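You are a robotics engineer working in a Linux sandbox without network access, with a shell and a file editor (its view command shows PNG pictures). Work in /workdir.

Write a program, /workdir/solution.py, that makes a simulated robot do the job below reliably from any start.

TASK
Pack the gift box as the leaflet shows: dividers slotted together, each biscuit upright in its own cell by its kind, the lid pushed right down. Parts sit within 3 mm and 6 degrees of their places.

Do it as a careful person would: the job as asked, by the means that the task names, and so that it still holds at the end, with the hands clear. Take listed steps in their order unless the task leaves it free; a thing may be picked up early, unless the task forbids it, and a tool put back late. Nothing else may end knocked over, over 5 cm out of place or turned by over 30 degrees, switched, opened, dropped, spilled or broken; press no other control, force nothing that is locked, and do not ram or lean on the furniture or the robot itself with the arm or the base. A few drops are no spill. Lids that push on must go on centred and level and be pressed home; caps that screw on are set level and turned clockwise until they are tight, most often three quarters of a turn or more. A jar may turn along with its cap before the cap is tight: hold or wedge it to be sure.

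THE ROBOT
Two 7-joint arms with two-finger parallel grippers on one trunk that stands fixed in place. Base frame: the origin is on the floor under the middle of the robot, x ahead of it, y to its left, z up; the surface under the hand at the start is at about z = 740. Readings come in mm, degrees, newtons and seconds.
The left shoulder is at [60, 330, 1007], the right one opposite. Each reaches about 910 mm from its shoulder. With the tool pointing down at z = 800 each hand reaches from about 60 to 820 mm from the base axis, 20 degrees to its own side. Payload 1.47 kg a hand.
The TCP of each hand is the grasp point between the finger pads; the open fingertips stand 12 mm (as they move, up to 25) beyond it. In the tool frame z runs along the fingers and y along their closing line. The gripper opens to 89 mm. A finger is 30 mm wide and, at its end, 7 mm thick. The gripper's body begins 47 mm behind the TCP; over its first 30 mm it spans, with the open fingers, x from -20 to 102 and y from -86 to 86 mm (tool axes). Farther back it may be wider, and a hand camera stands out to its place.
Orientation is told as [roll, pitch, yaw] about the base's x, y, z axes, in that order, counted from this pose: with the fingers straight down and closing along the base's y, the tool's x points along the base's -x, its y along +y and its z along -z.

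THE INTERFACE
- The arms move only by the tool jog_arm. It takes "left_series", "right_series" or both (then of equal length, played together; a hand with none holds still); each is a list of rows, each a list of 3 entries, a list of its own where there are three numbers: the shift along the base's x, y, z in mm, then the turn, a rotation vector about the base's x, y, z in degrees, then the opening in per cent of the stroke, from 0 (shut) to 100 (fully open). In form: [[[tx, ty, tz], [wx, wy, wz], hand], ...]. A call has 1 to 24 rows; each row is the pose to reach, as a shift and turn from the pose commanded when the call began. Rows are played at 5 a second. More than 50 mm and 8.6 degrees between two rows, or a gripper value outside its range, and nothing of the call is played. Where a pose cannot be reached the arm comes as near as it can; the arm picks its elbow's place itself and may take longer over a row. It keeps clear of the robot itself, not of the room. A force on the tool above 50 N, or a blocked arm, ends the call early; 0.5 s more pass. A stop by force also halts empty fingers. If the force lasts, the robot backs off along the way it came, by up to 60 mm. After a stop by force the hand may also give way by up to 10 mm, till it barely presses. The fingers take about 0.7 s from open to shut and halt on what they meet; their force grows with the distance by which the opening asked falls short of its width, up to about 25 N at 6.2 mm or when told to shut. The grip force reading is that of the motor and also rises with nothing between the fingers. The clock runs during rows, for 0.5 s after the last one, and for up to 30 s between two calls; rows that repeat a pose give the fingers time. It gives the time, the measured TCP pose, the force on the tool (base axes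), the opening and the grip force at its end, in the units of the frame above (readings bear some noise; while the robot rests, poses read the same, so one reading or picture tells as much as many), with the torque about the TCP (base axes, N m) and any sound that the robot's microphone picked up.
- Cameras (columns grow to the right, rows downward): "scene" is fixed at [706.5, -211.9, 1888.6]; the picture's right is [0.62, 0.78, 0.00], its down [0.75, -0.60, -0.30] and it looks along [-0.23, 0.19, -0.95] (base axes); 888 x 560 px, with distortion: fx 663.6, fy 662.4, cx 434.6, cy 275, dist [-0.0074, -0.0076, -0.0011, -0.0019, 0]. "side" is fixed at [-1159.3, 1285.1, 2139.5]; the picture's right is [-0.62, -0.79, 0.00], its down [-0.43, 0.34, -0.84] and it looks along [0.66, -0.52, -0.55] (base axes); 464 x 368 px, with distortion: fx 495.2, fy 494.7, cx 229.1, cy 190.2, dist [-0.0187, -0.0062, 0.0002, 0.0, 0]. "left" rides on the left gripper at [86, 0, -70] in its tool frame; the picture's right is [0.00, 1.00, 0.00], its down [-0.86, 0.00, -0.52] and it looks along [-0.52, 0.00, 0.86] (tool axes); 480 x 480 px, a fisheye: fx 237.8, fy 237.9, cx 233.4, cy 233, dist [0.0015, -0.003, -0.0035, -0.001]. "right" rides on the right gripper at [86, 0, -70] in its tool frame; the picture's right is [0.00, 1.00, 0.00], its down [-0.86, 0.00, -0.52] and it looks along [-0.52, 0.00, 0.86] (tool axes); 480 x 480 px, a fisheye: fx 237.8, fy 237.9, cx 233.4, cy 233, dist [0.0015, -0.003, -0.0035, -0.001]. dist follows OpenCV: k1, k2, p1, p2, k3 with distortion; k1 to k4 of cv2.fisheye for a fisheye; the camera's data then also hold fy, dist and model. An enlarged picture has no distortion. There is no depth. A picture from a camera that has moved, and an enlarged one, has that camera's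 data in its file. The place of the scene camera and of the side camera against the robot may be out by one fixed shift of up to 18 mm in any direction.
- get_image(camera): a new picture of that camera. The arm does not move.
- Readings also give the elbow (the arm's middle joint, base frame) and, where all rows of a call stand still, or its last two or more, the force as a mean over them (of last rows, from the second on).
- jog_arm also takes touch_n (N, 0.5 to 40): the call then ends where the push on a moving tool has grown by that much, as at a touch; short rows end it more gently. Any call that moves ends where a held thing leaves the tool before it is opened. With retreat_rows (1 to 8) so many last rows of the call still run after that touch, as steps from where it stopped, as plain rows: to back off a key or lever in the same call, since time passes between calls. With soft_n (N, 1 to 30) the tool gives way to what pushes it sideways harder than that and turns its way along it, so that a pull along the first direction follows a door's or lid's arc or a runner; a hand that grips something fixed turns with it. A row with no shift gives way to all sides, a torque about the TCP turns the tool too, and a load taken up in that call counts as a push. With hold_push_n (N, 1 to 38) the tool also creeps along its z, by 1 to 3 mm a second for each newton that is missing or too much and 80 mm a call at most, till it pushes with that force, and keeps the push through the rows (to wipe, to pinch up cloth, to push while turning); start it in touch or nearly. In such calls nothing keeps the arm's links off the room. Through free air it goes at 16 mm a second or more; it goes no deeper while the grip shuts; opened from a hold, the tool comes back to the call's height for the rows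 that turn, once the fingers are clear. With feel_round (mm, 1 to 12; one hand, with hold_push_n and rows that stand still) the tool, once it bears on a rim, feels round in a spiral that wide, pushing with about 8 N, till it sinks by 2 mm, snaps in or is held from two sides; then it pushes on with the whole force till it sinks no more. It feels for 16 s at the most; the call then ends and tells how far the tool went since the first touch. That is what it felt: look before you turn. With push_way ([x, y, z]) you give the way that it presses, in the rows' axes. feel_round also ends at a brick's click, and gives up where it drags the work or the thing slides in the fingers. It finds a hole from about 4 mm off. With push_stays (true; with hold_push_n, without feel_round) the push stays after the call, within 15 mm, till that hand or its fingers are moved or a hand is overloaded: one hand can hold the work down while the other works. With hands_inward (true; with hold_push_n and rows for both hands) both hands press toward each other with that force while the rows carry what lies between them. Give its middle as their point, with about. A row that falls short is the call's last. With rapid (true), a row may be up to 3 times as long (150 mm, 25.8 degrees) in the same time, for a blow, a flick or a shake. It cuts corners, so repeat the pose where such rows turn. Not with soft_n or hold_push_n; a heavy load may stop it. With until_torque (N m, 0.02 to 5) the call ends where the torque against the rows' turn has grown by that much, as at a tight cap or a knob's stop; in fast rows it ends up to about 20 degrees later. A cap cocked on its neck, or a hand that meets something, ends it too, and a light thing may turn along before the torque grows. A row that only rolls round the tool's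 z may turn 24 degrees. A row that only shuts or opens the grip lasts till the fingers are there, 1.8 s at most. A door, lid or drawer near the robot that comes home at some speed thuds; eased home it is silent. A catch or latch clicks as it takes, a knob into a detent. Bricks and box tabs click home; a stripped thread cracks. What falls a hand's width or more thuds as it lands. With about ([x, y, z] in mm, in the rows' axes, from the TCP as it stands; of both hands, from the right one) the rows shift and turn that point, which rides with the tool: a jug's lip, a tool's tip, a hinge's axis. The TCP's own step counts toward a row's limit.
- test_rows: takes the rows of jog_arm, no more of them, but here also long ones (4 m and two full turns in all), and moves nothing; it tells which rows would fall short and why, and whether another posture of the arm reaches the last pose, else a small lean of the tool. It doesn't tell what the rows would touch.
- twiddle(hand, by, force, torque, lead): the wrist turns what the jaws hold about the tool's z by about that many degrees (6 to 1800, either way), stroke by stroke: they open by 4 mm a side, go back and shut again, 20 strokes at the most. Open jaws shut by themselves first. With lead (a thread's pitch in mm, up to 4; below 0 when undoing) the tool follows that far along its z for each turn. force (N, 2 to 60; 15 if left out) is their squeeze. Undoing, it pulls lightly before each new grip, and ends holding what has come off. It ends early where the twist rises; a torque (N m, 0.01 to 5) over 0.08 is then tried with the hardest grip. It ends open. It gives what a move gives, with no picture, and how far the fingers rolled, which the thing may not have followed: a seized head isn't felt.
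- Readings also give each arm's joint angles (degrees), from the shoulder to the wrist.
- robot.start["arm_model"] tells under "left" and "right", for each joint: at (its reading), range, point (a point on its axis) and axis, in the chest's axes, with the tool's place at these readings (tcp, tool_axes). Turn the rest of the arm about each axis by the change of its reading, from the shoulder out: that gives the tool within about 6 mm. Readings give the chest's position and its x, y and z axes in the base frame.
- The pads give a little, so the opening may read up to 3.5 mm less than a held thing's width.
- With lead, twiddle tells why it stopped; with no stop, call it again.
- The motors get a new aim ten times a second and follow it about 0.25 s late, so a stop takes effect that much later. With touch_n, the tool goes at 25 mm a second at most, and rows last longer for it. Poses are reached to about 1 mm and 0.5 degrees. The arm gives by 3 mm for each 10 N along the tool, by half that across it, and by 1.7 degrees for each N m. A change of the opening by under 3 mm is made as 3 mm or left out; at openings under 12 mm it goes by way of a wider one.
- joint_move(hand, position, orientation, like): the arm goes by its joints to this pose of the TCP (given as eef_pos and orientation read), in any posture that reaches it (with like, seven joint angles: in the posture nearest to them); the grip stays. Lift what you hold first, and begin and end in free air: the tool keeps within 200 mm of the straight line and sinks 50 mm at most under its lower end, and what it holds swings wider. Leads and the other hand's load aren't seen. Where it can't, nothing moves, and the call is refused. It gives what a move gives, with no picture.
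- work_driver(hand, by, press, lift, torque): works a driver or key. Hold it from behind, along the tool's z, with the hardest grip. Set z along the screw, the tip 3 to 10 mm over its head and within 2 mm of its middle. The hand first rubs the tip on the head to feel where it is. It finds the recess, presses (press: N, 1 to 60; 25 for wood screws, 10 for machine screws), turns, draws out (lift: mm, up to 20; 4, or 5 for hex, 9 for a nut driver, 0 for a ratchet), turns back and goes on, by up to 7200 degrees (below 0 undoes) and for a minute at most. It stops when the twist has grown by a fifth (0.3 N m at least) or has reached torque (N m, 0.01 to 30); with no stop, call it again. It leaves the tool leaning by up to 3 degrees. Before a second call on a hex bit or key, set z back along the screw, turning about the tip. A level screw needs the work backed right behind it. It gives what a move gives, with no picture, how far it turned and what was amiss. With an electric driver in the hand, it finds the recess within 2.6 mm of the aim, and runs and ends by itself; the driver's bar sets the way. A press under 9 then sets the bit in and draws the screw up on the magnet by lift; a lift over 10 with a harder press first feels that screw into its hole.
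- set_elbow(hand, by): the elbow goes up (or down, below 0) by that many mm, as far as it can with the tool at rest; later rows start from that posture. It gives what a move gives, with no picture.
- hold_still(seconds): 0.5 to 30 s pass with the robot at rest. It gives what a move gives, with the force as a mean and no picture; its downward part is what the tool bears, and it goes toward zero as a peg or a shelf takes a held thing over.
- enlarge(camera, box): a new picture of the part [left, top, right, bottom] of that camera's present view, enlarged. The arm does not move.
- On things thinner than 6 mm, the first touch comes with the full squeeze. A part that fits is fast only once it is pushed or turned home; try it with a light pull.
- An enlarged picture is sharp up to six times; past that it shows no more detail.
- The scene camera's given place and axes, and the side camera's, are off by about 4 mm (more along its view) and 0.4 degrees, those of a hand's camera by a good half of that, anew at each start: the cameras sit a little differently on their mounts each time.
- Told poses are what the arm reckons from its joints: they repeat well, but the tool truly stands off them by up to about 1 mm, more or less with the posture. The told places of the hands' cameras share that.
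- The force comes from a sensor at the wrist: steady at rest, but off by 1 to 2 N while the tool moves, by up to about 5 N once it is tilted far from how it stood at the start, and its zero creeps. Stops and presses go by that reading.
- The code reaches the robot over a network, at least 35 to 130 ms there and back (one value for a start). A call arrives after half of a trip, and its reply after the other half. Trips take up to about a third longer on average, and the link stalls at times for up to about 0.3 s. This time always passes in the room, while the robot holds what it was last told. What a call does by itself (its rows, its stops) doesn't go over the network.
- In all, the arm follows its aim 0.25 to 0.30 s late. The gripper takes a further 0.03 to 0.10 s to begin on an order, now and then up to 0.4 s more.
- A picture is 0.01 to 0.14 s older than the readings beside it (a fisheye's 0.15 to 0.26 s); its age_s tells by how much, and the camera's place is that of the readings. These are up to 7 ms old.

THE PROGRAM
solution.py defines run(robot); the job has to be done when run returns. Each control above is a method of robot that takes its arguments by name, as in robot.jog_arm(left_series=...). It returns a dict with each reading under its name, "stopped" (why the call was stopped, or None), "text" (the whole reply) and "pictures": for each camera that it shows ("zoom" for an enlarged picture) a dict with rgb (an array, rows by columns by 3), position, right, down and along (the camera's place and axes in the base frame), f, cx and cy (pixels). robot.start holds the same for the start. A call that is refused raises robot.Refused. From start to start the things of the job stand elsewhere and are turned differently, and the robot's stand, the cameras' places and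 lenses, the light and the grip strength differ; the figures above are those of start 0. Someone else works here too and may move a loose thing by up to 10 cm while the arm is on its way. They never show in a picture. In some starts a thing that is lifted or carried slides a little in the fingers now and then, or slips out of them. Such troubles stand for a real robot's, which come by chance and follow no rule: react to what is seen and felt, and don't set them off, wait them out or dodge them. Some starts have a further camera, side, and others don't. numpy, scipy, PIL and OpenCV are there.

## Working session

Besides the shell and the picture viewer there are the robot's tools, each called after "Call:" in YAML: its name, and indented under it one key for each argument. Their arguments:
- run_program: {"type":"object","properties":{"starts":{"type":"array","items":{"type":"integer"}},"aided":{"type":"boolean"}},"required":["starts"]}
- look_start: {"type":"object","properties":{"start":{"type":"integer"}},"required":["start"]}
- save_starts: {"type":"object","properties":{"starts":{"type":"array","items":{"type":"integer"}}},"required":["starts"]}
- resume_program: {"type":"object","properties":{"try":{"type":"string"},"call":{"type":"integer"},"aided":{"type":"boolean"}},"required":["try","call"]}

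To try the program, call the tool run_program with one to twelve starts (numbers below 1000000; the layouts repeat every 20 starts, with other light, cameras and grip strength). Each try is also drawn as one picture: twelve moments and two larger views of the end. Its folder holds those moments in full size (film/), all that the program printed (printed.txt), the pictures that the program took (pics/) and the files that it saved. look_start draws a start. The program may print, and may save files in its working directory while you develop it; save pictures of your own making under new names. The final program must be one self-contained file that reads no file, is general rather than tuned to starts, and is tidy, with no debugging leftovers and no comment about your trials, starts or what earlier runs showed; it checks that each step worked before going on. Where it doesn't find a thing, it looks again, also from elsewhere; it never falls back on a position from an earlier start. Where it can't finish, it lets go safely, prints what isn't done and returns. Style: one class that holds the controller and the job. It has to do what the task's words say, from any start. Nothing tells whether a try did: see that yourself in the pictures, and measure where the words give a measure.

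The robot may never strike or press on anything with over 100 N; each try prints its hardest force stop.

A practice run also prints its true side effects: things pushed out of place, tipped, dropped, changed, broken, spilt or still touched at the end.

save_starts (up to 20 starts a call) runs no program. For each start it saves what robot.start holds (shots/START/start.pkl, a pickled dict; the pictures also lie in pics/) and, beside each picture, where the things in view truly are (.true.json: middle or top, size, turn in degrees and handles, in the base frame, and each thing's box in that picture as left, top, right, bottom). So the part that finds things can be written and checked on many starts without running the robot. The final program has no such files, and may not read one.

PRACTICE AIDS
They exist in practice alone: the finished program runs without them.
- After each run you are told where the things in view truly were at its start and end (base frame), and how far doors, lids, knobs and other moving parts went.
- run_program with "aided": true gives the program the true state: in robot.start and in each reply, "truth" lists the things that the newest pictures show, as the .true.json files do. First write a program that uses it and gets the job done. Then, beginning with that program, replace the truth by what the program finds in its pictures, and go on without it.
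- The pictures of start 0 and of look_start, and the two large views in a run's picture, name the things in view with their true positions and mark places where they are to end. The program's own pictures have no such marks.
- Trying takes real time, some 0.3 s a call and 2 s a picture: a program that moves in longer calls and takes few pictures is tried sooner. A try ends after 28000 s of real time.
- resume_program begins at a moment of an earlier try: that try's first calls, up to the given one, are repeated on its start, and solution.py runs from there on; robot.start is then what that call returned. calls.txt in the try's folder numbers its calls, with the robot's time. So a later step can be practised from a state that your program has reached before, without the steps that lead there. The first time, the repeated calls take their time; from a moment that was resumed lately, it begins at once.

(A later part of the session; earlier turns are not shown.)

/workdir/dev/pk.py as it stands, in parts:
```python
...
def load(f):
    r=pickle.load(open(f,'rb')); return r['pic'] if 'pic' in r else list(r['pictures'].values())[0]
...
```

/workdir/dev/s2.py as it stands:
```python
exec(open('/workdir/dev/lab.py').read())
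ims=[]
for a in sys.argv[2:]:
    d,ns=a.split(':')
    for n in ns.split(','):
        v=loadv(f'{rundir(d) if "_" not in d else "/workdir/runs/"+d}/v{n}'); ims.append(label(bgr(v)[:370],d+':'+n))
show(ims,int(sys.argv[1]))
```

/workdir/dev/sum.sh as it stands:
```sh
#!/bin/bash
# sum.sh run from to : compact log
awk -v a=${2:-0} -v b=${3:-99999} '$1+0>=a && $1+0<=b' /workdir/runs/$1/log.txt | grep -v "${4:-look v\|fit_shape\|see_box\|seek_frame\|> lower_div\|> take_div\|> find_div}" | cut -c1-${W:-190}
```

View /workdir/v/m.png

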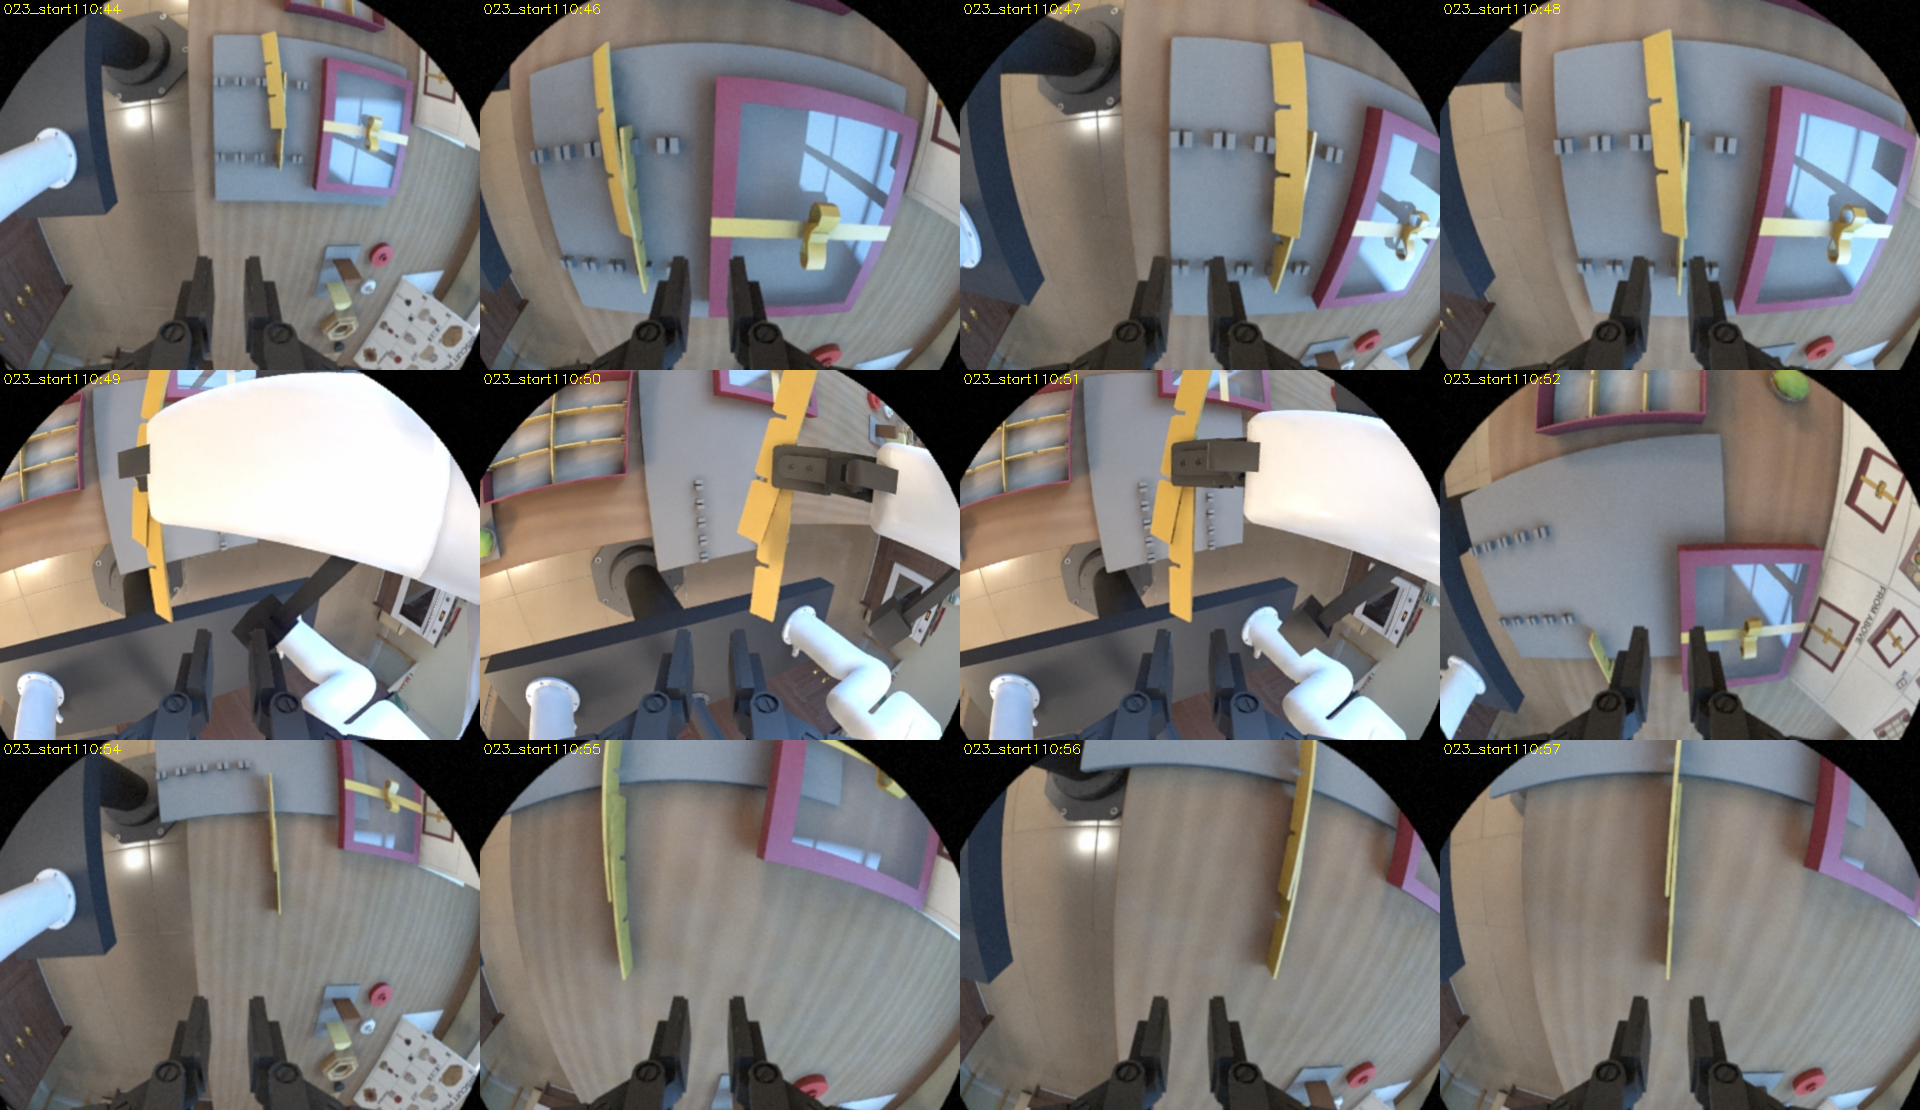

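```bash
cd /workdir && cat > dev/tr.py <<'E'
import pickle,sys
r=sys.argv[1]; word=sys.argv[2].split(','); last={}
for n in range(int(sys.argv[3]),int(sys.argv[4])+1):
    try: d=pickle.load(open(f'/workdir/runs/{r}/v{n}.pkl','rb'))
    except Exception: continue
    o=[]
    for t in d['truth'] or []:
        if any(w in t['name'] for w in word):
            s='%s%s y%d t%d'%(t['name'][:5],[int(c) for c in t['centre']],t['yaw'],t['tilt'])
            if s not in last: o.append(s)
            last[s]=1
    if o: print(n,' | '.join(o))
E
python3 dev/tr.py 023_start110 box,divider 44 54; python3 - <<'E'
import pickle
d=pickle.load(open('/workdir/runs/023_start110/v49.pkl','rb')); print(d['truth'][0])
E
```

```text
44 gift [582, 0, 761] y-91 t0 | long [556, 0, 756] y-91 t0 | long [608, 0, 756] y-91 t0 | short[480, -231, 765] y-84 t51 | short[493, -296, 762] y-90 t4 | short[582, 0, 756] y0 t0
49 gift [536, 192, 761] y-92 t0 | long [510, 192, 756] y-92 t0 | long [562, 191, 756] y-92 t0 | short[400, 4, 970] y0 t26 | short[469, 6, 971] y-7 t30 | short[536, 192, 756] y-1 t0
50 short[469, 6, 971] y-6 t30
51 short[469, 6, 970] y-7 t30
52 short[481, -236, 760] y-85 t6 | short[491, -306, 752] y-85 t0
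{'name': 'gift box', 'centre': [536.0, 192.0, 761.0], 'size': [212.0, 161.0, 42.0], 'yaw': -92.0, 'tilt': 0, 'foot_top_z': [740.0, 782.0]}
```

View /workdir/runs/023_start110/film.png

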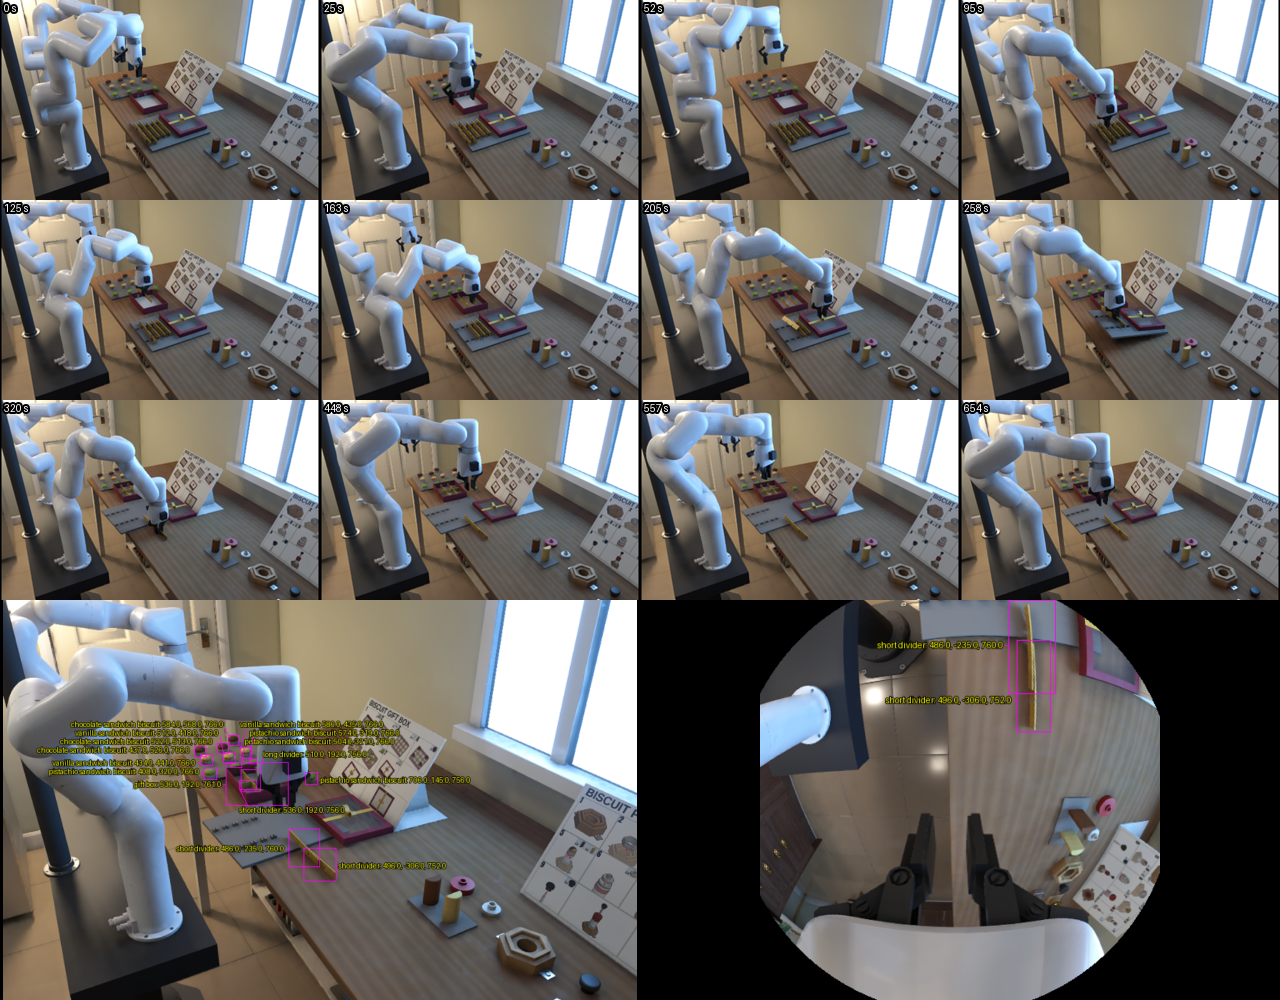

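```bash
cd /workdir && W=170 dev/sum.sh 023_start102 70 420 "look v\|fit_shape\|see_box\|seek_frame\|> lower_div\|> take_div\|> find_div\|stray_div\|fetch_div\|insert_div\|check_div\|lower_div\|lift_elbow\|> meet\|pass_over" | head -70;  python3 dev/tr.py 023_start102 box,divider 16 120
```

```text
  71.1   call 39 right [330.3, -232.7, 777.1] [1.5, -0.3, -86.5] F [0.1, -0.4, 0.1] M [0.06, 0.02, 0.01] w 19.4 
  75.6 < take_divider = T(0.1 0.0 17.1|0.0 t0.0)
  75.6 DROP right 0.3 [395.8, -96.9, 837.2]
  81.4   seek_dividers v15 204.00 = [D(T(551.2 -235.8 762.0|0.0 t0.0) s0.97 b0.73) D(T(620.3 397.8 762.0|84.0 t0.0) s0.74 b0.70)]
  89.2   seek_dividers v16 204.00 = [D(T(383.6 -203.2 762.0|99.0 t0.0) s1.14 b0.70) D(T(360.8 -202.6 762.0|90.0 t0.0) s1.12 b0.62) D(T(296.7 -234.9 762.0|93.0 t0.0) s1.11
  89.2 < find_divider = [right D(T(296.7 -234.9 762.0|93.0 t0.0) s1.11 b0.53)]
  98.8   size_up_divider [v17 v18 v19] 204.00 T(296.7 -234.9 762.0|-87.0 t0.0) = T(300.2 -234.0 761.5|-86.4 t0.3)
 102.8   call 56 right [299.6, -233.7, 778.2] [0.3, -0.2, -86.5] F [0.1, 0.1, 0.0] M [-0.02, 0.03, 0.01] w 20.2 
 107.5 < take_divider = T(-0.7 0.0 16.7|0.0 t0.0)
 110.5   call 61 right [474.0, 65.3, 772.1] [0.2, -0.1, -2.4] F [0.1, -0.1, 0.6] M [0.0, 0.1, 0.01] w 2.5 stopped in row 18 (right hand): the force on the tool changed by
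 115.2   call 62 right [473.4, 64.4, 772.1] [0.2, -0.1, -2.5] F [0.2, -0.1, 0.7] M [0.0, 0.1, 0.02] w 2.5 stopped in row 2 (right hand): the force on the tool changed by 
 124.7   seek_dividers v22 204.00 = [D(T(365.0 -202.4 762.0|90.0 t0.0) s1.13 b0.67) D(T(383.1 -199.1 762.0|99.0 t0.0) s1.13 b0.71) D(T(550.2 -215.5 762.0|3.0 t0.0) s0.87 
 124.7 < find_divider = [right D(T(365.0 -202.4 762.0|90.0 t0.0) s1.13 b0.67)]
 134.1   size_up_divider [v23 v24 v25] 204.00 T(365.0 -202.4 762.0|-90.0 t0.0) = T(360.3 -203.5 761.0|93.8 t0.8)
 134.1 > scoop_divider right 204.00 T(360.3 -203.5 761.0|93.8 t0.8) 0
 137.7   call 78 right [365.9, -282.5, 784.9] [-0.2, -0.7, -86.0] F [0.2, -0.2, 1.0] M [0.04, 0.07, 0.0] w 10.8 stopped in row 5 (right hand): the force on the tool chang
 144.0   call 83 right [355.3, -123.0, 789.5] [0.1, -0.8, -86.2] F [0.1, 0.1, 0.9] M [0.0, 0.06, 0.0] w 10.8 stopped in row 3 (right hand): the force on the tool changed 
 149.8   call 88 right [363.4, -235.6, 775.2] [0.2, -0.9, -86.2] F [-0.3, -0.3, 0.9] M [0.04, 0.03, 0.0] w 10.8 stopped in row 7 (right hand): the force on the tool chang
 155.2 < scoop_divider = T(32.5 0.0 13.6|179.9 t0.3)
 155.2 > turn_divider right 204.00 T(32.5 0.0 13.6|179.9 t0.3)
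 170.1 < meet = T(-51.0 0.0 17.0|0.0 t0.0)
 174.1   size_up_divider [v26 v27 v28] 204.00 T(400.3 -0.5 979.9|0.3 t89.9) = None
 183.8 < turn_divider = None
 189.2   call 107 right [363.3, -235.3, 785.0] [0.3, -0.6, -86.6] F [-0.1, -0.2, 0.5] M [0.05, 0.03, 0.02] w 2.5 stopped in row 12 (right hand): the force on the tool cha
 196.9   seek_dividers v29 204.00 = [D(T(472.5 65.9 762.0|178.5 t0.0) s1.04 b0.29)]
 202.0   seek_dividers v30 204.00 = [D(T(385.1 -200.0 762.0|99.0 t0.0) s1.12 b0.72) D(T(361.0 -201.6 762.0|90.0 t0.0) s1.11 b0.58) D(T(551.9 -217.5 762.0|6.0 t0.0) s0.86 
 202.0 < find_divider = [right D(T(385.1 -200.0 762.0|99.0 t0.0) s1.12 b0.72)]
 210.0   size_up_divider [v31 v32 v33] 204.00 T(385.1 -200.0 762.0|-81.0 t0.0) = None
 213.8   seek_dividers v34 204.00 = [D(T(473.6 65.0 762.0|178.5 t0.0) s1.00 b0.29)]
 219.3   seek_dividers v35 204.00 = [D(T(385.1 -199.4 762.0|99.0 t0.0) s1.12 b0.71) D(T(361.0 -201.0 762.0|90.0 t0.0) s1.10 b0.58) D(T(550.2 -216.1 762.0|3.0 t0.0) s0.86 
 225.2   seek_dividers v36 204.00 = [D(T(548.8 -214.4 762.0|6.0 t0.0) s0.93 b0.67)]
 230.1   seek_dividers v37 204.00 = [D(T(371.4 -144.9 762.0|96.0 t0.0) s1.15 b0.79) D(T(473.5 63.6 762.0|177.0 t0.0) s0.98 b0.26) D(T(548.3 -226.1 762.0|4.5 t0.0) s0.92 b
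 230.1 < find_divider = [right D(T(371.4 -144.9 762.0|96.0 t0.0) s1.15 b0.79)]
 238.4   size_up_divider [v38 v39 v40] 204.00 T(371.4 -144.9 762.0|-84.0 t0.0) = T(371.0 -140.0 762.9|-80.0 t58.3)
 238.4 > scoop_divider right 204.00 T(371.0 -140.0 762.9|-80.0 t58.3) 0
 241.6   call 137 right [389.1, -214.3, 797.6] [0.0, -7.1, -76.2] F [-0.1, 0.2, 0.4] M [-0.04, 0.0, 0.0] w 29.9 stopped in row 5 (right hand): the force on the tool chang
 247.8   call 142 right [352.1, -61.7, 767.1] [-0.1, -6.7, -76.2] F [0.4, 0.0, -0.1] M [0.02, 0.06, 0.0] w 29.9 
 252.0 < scoop_divider = None
 255.1   seek_dividers v41 204.00 = [D(T(470.5 65.6 762.0|178.5 t0.0) s1.03 b0.28)]
 261.5   seek_dividers v42 204.00 = [D(T(381.3 -195.1 762.0|102.0 t0.0) s1.03 b0.43) D(T(547.2 -217.3 762.0|6.0 t0.0) s0.84 b0.60) D(T(362.3 -203.1 762.0|90.0 t0.0) s0.56
 269.5   seek_dividers v43 204.00 = [D(T(549.5 -213.1 762.0|3.0 t0.0) s0.94 b0.67)]
 276.0   seek_dividers v44 204.00 = [D(T(374.3 -144.7 762.0|106.5 t0.0) s1.10 b0.71) D(T(362.8 -202.7 762.0|87.0 t0.0) s1.04 b0.73) D(T(471.0 64.0 762.0|177.0 t0.0) s0.99
 285.0   seek_dividers v45 204.00 = []
 285.0 < find_divider = [right D(T(374.3 -144.7 762.0|106.5 t0.0) s1.10 b0.71)]
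 294.4   size_up_divider [v46 v47 v48] 204.00 T(374.3 -144.7 762.0|-73.5 t0.0) = T(369.7 -140.4 761.6|-77.1 t0.9)
 297.8   call 166 right [369.3, -140.8, 799.2] [0.9, 0.0, -77.3] F [0.3, -0.7, 0.8] M [0.07, 0.07, 0.01] w 20.2 stopped in row 3 (right hand): the force on the tool chang
 299.9 < take_divider = None
 303.0   seek_dividers v49 204.00 = [D(T(469.0 65.1 762.0|178.5 t0.0) s1.01 b0.28)]
 309.6   seek_dividers v50 204.00 = [D(T(379.5 -188.4 762.0|103.5 t0.0) s1.03 b0.44) D(T(549.4 -217.6 762.0|6.0 t0.0) s0.85 b0.60)]
 314.2   seek_dividers v51 204.00 = [D(T(548.9 -217.0 762.0|3.0 t0.0) s0.93 b0.67)]
 321.7   seek_dividers v52 204.00 = [D(T(372.0 -140.8 762.0|108.0 t0.0) s1.11 b0.70) D(T(366.1 -208.7 762.0|87.0 t0.0) s1.03 b0.68) D(T(479.3 63.7 762.0|178.5 t0.0) s0.97
 321.7 < find_divider = [right D(T(379.5 -188.4 762.0|103.5 t0.0) s1.03 b0.44)]
 330.4   size_up_divider [v53 v54 v55] 204.00 T(379.5 -188.4 762.0|-76.5 t0.0) = T(381.7 -192.9 761.3|-77.1 t2.2)
 334.7   call 186 right [382.0, -192.9, 798.2] [2.1, 0.4, -76.9] F [0.2, 0.0, 1.6] M [0.04, 0.03, 0.02] w 20.2 stopped in row 3 (right hand): the force on the tool change
 336.9 < take_divider = None
 340.1   seek_dividers v56 204.00 = [D(T(470.6 65.1 762.0|178.5 t0.0) s1.02 b0.28)]
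 346.1   seek_dividers v57 204.00 = [D(T(381.0 -196.5 762.0|102.0 t0.0) s1.05 b0.45) D(T(550.7 -216.0 762.0|6.0 t0.0) s0.87 b0.60) D(T(362.0 -202.0 762.0|90.0 t0.0) s0.55
 350.9   seek_dividers v58 204.00 = [D(T(549.7 -217.2 762.0|4.5 t0.0) s0.93 b0.68)]
 356.3   seek_dividers v59 204.00 = [D(T(373.8 -143.7 762.0|106.5 t0.0) s1.11 b0.71) D(T(365.9 -207.9 762.0|87.0 t0.0) s1.05 b0.68) D(T(468.3 63.1 762.0|177.0 t0.0) s0.96
 362.4   seek_dividers v60 204.00 = []
 362.4 < find_divider = [right D(T(365.9 -207.9 762.0|87.0 t0.0) s1.05 b0.68)]
 371.4   size_up_divider [v61 v62 v63] 204.00 T(365.9 -207.9 762.0|-93.0 t0.0) = T(361.2 -204.0 761.4|93.6 t0.4)
 371.4 > scoop_divider right 204.00 T(361.2 -204.0 761.4|93.6 t0.4) 1
 375.0   call 207 right [356.1, -124.2, 793.2] [-0.2, -0.3, -86.3] F [0.3, -0.2, 0.3] M [0.03, 0.06, 0.01] w 11.2 stopped in row 2 (right hand): the force on the tool cha
 380.4   call 212 right [362.8, -235.0, 791.3] [-0.1, -0.4, -86.5] F [-1.1, -0.5, 1.9] M [0.04, 0.05, 0.02] w 10.8 stopped in row 3 (right hand): the force on the tool ch
 385.8   call 217 right [359.1, -172.0, 790.0] [-0.1, -0.4, -86.5] F [0.0, -0.1, 0.1] M [0.02, 0.02, 0.01] w 10.8 stopped in row 3 (right hand): the force on the tool cha
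 391.6   call 222 right [367.6, -299.3, 785.2] [0.0, -0.2, -86.6] F [0.3, -0.4, -0.3] M [0.07, 0.06, 0.01] w 10.8 stopped in row 4 (right hand): the force on the tool cha
 398.2   call 227 right [355.7, -108.2, 785.9] [0.2, -0.3, -86.1] F [0.3, -0.4, -0.1] M [0.06, 0.05, 0.01] w 10.8 stopped in row 4 (right hand): the force on the tool cha
 404.5   call 232 right [366.8, -283.7, 784.9] [-0.2, -0.3, -86.5] F [-0.3, -0.1, 0.7] M [0.01, -0.01, 0.01] w 10.8 stopped in row 5 (right hand): the force on the tool c
 407.0 < scoop_divider = None
16 gift [475, 91, 761] y177 t0 | long [300, -234, 762] y-86 t0 | long [368, -141, 764] y-74 t60 | short[362, -230, 762] y-86 t0 | short[393, -228, 762] y-86 t0 | short[424, -226, 762] y-86 t0
20 long [475, 66, 815] y-3 t0
21 gift [476, 91, 761] y178 t0 | long [474, 65, 756] y-2 t0
26 long [371, -140, 764] y-76 t59 | short[373, 0, 980] y180 t90 | short[394, -228, 762] y-86 t6 | short[425, -226, 762] y-86 t0
27 short[373, -1, 980] y180 t90
29 long [371, -140, 764] y-76 t57 | short[363, -231, 768] y-87 t5
41 long [370, -140, 762] y-77 t0 | short[362, -231, 768] y-86 t7 | short[395, -228, 762] y-86 t0
49 short[363, -230, 762] y-87 t0
56 short[394, -229, 762] y-86 t0
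64 long [370, -139, 759] y-87 t64 | short[363, -230, 762] y-86 t6 | short[395, -229, 762] y-86 t0
72 long [367, -140, 759] y-81 t51 | short[363, -230, 762] y-86 t4
79 long [369, -140, 759] y-86 t59
89 long [370, -141, 758] y-85 t53 | short[364, -230, 762] y-86 t0
```

```bash
cd /workdir && python3 dev/s2.py 4 023_start102:22,23,24,25,26,27,28,37,38,39,40,46
```

```text
(no output)
```

View /workdir/v/m.png

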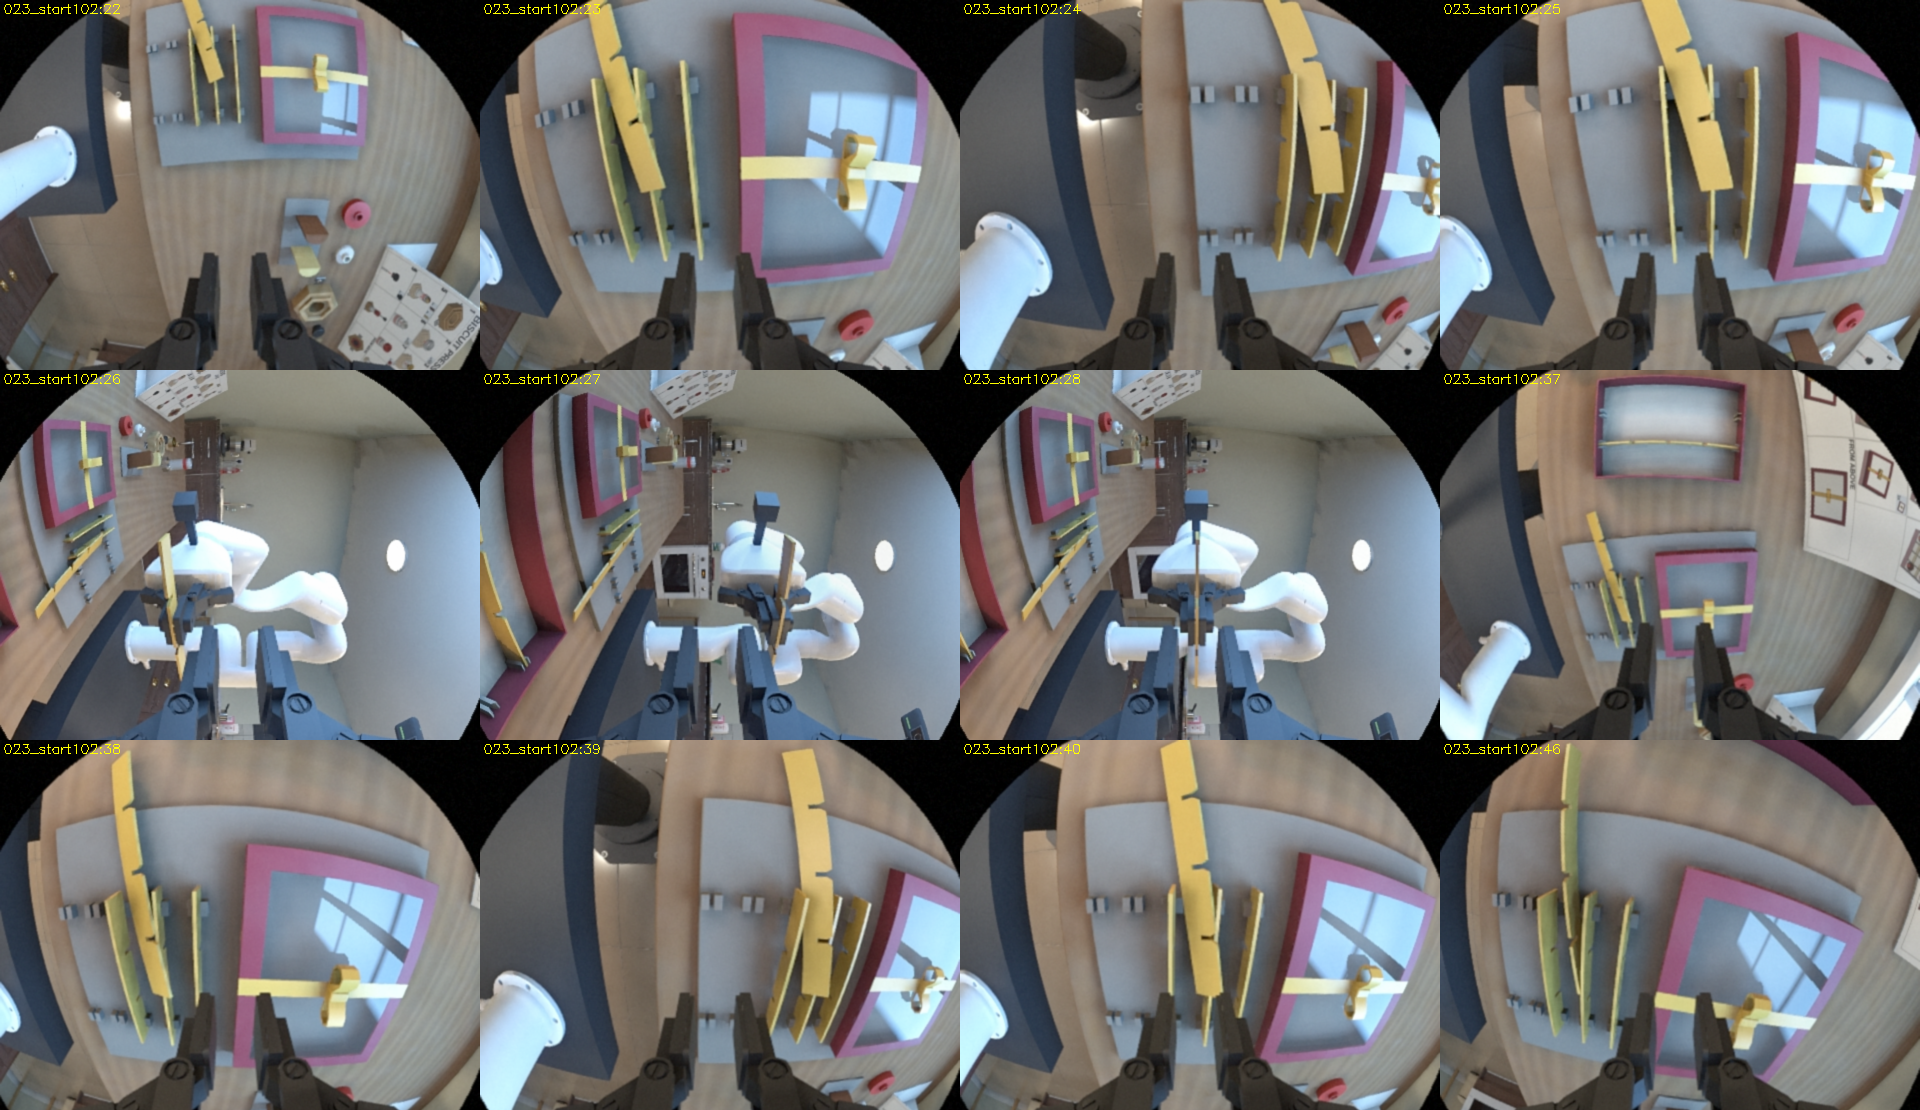

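```bash
cd /workdir && X="look v\|fit_shape\|see_box\|seek_frame\|> lower_div\|> take_div\|> find_div\|> stray_div\|fetch_div\|> insert_div\|check_div\|lower_div\|lift_elbow\|> meet\|pass_over\|seek_div\|> turn\|< meet"; for a in "100 205 280" "101 105 250" "103 104 330"; do set -- $a; echo "== $1"; W=150 dev/sum.sh 023_start$1 $2 $3 "$X" | sed 's/stopped in row.*/STOP/; s/ M \[[^]]*\]//'; python3 dev/tr.py 023_start$1 box,divider 15 70 | cut -c1-150; done
```

```text
== 100
 208.8 < take_divider = T(0.1 0.0 17.1|0.0 t0.0)
 208.8 DROP right 0.5 [509.4, -23.6, 834.9]
 211.8 < insert_divider = False
 214.4 < stray_divider = D(T(511.5 -57.2 762.0|108.0 t0.0) s0.97 b0.57)
 222.0   size_up_divider [v39 v40 v41] 153.00 T(511.5 -57.2 762.0|-72.0 t0.0) = T(505.8 -35.1 782.0|-67.8 t34.9)
 222.0 > scoop_divider right 153.00 T(505.8 -35.1 782.0|-67.8 t34.9) 0
 225.8   call 135 right [482.9, 16.3, 785.4] [-0.1, -8.2, -65.3] F [0.1, 0.0, -0.2] w 24.0 
 230.2 < scoop_divider = None
 233.1 < stray_divider = D(T(513.9 -72.8 762.0|117.0 t0.0) s0.87 b0.47)
 241.2   size_up_divider [v43 v44 v45] 153.00 T(513.9 -72.8 762.0|-63.0 t0.0) = None
 244.6 < stray_divider = D(T(511.7 -63.7 762.0|117.0 t0.0) s0.89 b0.49)
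 252.7   size_up_divider [v47 v48 v49] 153.00 T(511.7 -63.7 762.0|-63.0 t0.0) = T(506.2 -33.7 784.6|-64.4 t8.2)
 257.7   call 157 right [504.6, -33.2, 800.8] [1.0, -7.8, -64.4] F [0.4, 0.2, -0.2] w 20.0 
 262.1 < take_divider = T(0.3 0.0 16.6|0.0 t0.0)
 263.7   call 162 right [568.7, 92.4, 773.5] [-0.3, 0.0, -48.2] F [0.2, 0.0, 0.2] w 2.4 STOP
 268.4   call 163 right [569.1, 92.5, 772.8] [-0.2, 0.4, -48.1] F [-0.3, -1.3, 3.3] w 2.4 
 275.1 < insert_divider = True
15 gift [531, 58, 761] y41 t0 | long [297, -251, 762] y-90 t0 | long [328, -251, 762] y-90 t0 | short[359, -252, 762] y-90 t0 | short[390, -252, 762] 
20 long [514, 77, 814] y-139 t1
21 gift [530, 59, 761] y41 t0 | long [513, 78, 756] y-139 t0
26 long [546, 40, 815] y-139 t0
27 gift [529, 59, 761] y41 t0 | long [512, 78, 756] y-139 t0 | long [546, 40, 756] y-139 t0
32 short[528, 59, 814] y-49 t0
33 gift [530, 58, 761] y41 t0 | long [547, 39, 756] y-139 t0 | short[530, 59, 756] y-49 t0
38 long [547, 39, 756] y-139 t1 | short[506, -35, 783] y-65 t35
42 long [548, 39, 756] y-139 t1 | short[506, -34, 784] y-64 t8 | short[530, 59, 756] y-48 t0
50 gift [531, 58, 761] y42 t0 | long [513, 78, 756] y-138 t0 | long [549, 40, 756] y-138 t0 | short[569, 92, 814] y-48 t1 | short[531, 59, 756] y-48 t
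51 long [513, 77, 756] y-138 t0 | long [548, 38, 756] y-138 t0 | short[570, 92, 756] y-48 t0 | short[531, 59, 756] y-48 t2
57 short[493, 24, 814] y-49 t1
58 gift [531, 57, 761] y42 t0 | long [514, 77, 756] y-138 t0 | long [549, 39, 756] y-138 t0 | short[493, 23, 756] y-48 t0 | short[570, 92, 756] y-48 t
== 101
 106.6   call 61 right [237.0, -217.9, 778.3] [0.2, 0.2, -88.1] F [-0.3, -0.2, -0.1] w 20.0 
 109.8 DROP right 0.6 [236.7, -217.6, 841.5]
 112.1 < take_divider = None
 114.7 < stray_divider = None
 134.4 < find_divider = [right D(T(377.5 -169.8 762.0|12.0 t0.0) s0.61 b0.56)]
 145.1   size_up_divider [v25 v26 v27] 204.00 T(377.5 -169.8 762.0|-168.0 t0.0) = None
 149.4 < stray_divider = None
 168.9 < find_divider = [right D(T(296.6 -226.9 762.0|88.5 t0.0) s0.57 b0.51)]
 178.5   size_up_divider [v32 v33 v34] 204.00 T(296.6 -226.9 762.0|-91.5 t0.0) = T(299.9 -241.0 761.9|91.9 t0.6)
 178.5 > scoop_divider right 204.00 T(299.9 -241.0 761.9|91.9 t0.6) 0
 181.9   call 95 right [303.5, -320.7, 775.0] [0.2, 0.0, -87.9] F [-0.2, 0.1, 0.6] w 10.8 STOP
 187.0 < scoop_divider = None
 191.3 < stray_divider = None
 209.3 < find_divider = [right D(T(329.2 -225.6 762.0|90.0 t0.0) s0.56 b0.48)]
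 217.9   size_up_divider [v39 v40 v41] 204.00 T(329.2 -225.6 762.0|-90.0 t0.0) = T(330.8 -239.5 762.0|91.9 t0.2)
 217.9 > scoop_divider right 204.00 T(330.8 -239.5 762.0|91.9 t0.2) 0
 221.1   call 117 right [333.8, -319.5, 774.9] [0.1, -0.1, -88.0] F [-0.1, -0.4, 1.7] w 10.8 STOP
 226.1 < scoop_divider = None
 230.3 < stray_divider = None
15 gift [475, 105, 761] y-92 t0 | long [237, -217, 762] y-88 t0 | long [450, 106, 814] y-92 t0 | short[299, -215, 762] y-88 t0 | short[330, -214, 762]
16 long [449, 107, 756] y-92 t0
50 long [501, 104, 815] y-93 t0
51 gift [475, 104, 761] y-93 t0 | long [501, 103, 756] y-93 t0 | long [449, 106, 756] y-93 t0
56 short[474, 103, 815] y-3 t0
57 long [501, 102, 756] y-93 t0 | long [449, 105, 756] y-93 t0 | short[475, 104, 756] y-2 t0
62 short[479, 156, 815] y-3 t0
63 gift [475, 104, 761] y-92 t0 | long [500, 102, 756] y-92 t0 | long [448, 104, 756] y-92 t0 | short[476, 155, 756] y-2 t0 | short[475, 103, 756] y-2
68 short[299, -217, 768] y-88 t7
== 103
 106.3 < take_divider = T(-0.8 0.0 16.4|0.0 t0.0)
 106.3 DROP right 0.6 [421.5, -111.2, 833.7]
 109.5 < insert_divider = False
 113.0 < stray_divider = None
 126.3 < find_divider = [right D(T(390.3 -161.3 762.0|139.5 t0.0) s1.19 b0.94)]
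 136.1   size_up_divider [v24 v25 v26] 204.00 T(390.3 -161.3 762.0|-40.5 t0.0) = T(389.9 -157.6 747.3|141.7 t85.0)
 136.1 > scoop_divider right 204.00 T(389.9 -157.6 747.3|141.7 t85.0) 0
 140.0   call 81 right [448.7, -209.0, 797.4] [-0.2, -3.4, -40.9] F [-0.9, 0.2, 3.0] w 32.0 STOP
 145.0   call 86 right [461.1, -218.8, 798.3] [0.0, -2.9, -41.4] F [0.1, 0.7, 2.0] w 32.0 STOP
 150.8   call 91 right [317.3, -93.3, 765.5] [0.2, -3.0, -40.9] F [-0.1, 0.1, 1.1] w 32.0 STOP
 156.4 < scoop_divider = None
 161.4 < stray_divider = None
 175.7 < find_divider = [right D(T(396.3 -346.6 762.0|174.0 t0.0) s0.63 b0.60)]
 184.7   size_up_divider [v32 v33 v34] 204.00 T(396.3 -346.6 762.0|174.0 t0.0) = None
 189.5 < stray_divider = None
 211.4 < find_divider = [right D(T(400.4 -146.5 762.0|141.0 t0.0) s1.17 b0.85)]
 220.3   size_up_divider [v40 v41 v42] 204.00 T(400.4 -146.5 762.0|-39.0 t0.0) = T(397.9 -150.1 747.3|142.7 t88.8)
 220.3 > scoop_divider right 204.00 T(397.9 -150.1 747.3|142.7 t88.8) 1
 223.6   call 131 right [422.9, -170.4, 769.3] [0.2, -2.9, -40.0] F [0.4, 0.4, 0.2] w 32.0 
 228.1 < scoop_divider = T(32.4 0.0 20.5|180.0 t89.0)
 244.3   size_up_divider [v43 v44 v45] 204.00 T(400.1 -0.3 980.3|-0.2 t45.5) = None
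 254.0 < turn_divider = None
 257.0   call 149 right [422.5, -169.7, 769.5] [-0.1, -2.8, -39.8] F [0.5, 0.2, 0.6] w 24.0 STOP
 264.7 < stray_divider = None
 292.4 < find_divider = [right D(T(402.4 -144.5 762.0|142.5 t0.0) s1.17 b0.87)]
 301.2   size_up_divider [v51 v52 v53] 204.00 T(402.4 -144.5 762.0|-37.5 t0.0) = T(397.5 -148.3 747.2|143.3 t88.4)
 301.2 > scoop_divider right 204.00 T(397.5 -148.3 747.2|143.3 t88.4) 1
 304.6   call 171 right [421.1, -168.2, 768.5] [-0.2, -2.7, -39.6] F [0.6, 0.8, -0.5] w 31.7 
 309.0 < scoop_divider = T(31.8 0.0 19.9|179.7 t88.6)
 325.6   size_up_divider [v54 v55 v56] 204.00 T(400.1 -0.7 980.1|0.0 t45.7) = T(398.9 2.4 977.5|-4.3 t45.3)
 329.1   call 187 left [348.1, 17.1, 986.8] [45.5, 2.8, 176.9] F [0.0, -1.0, -0.2] w 19.5 
15 gift [484, -52, 761] y-3 t0 | long [252, -340, 762] y-91 t0 | long [484, -76, 814] y-3 t1 | short[314, -341, 762] y-91 t0 | short[345, -342, 762] y
16 gift [484, -51, 761] y-3 t0 | long [482, -77, 756] y-3 t0
21 long [389, -157, 747] y-41 t94
27 gift [470, -37, 761] y-12 t0 | long [397, -150, 747] y-40 t93 | long [466, -63, 756] y-12 t0
43 gift [471, -37, 761] y-12 t0 | long [398, 0, 980] y0 t44
46 long [397, -148, 747] y-40 t93
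54 long [399, 2, 978] y-3 t45
57 long [477, -11, 815] y-11 t0
58 gift [471, -38, 761] y-12 t0 | long [476, -13, 756] y-12 t0 | long [466, -64, 756] y-12 t0
68 short[471, -38, 814] y-101 t1
69 gift [471, -40, 761] y-12 t0 | long [477, -14, 756] y-12 t0 | long [466, -65, 756] y-12 t0 | short[472, -40, 756] y-102 t0
```

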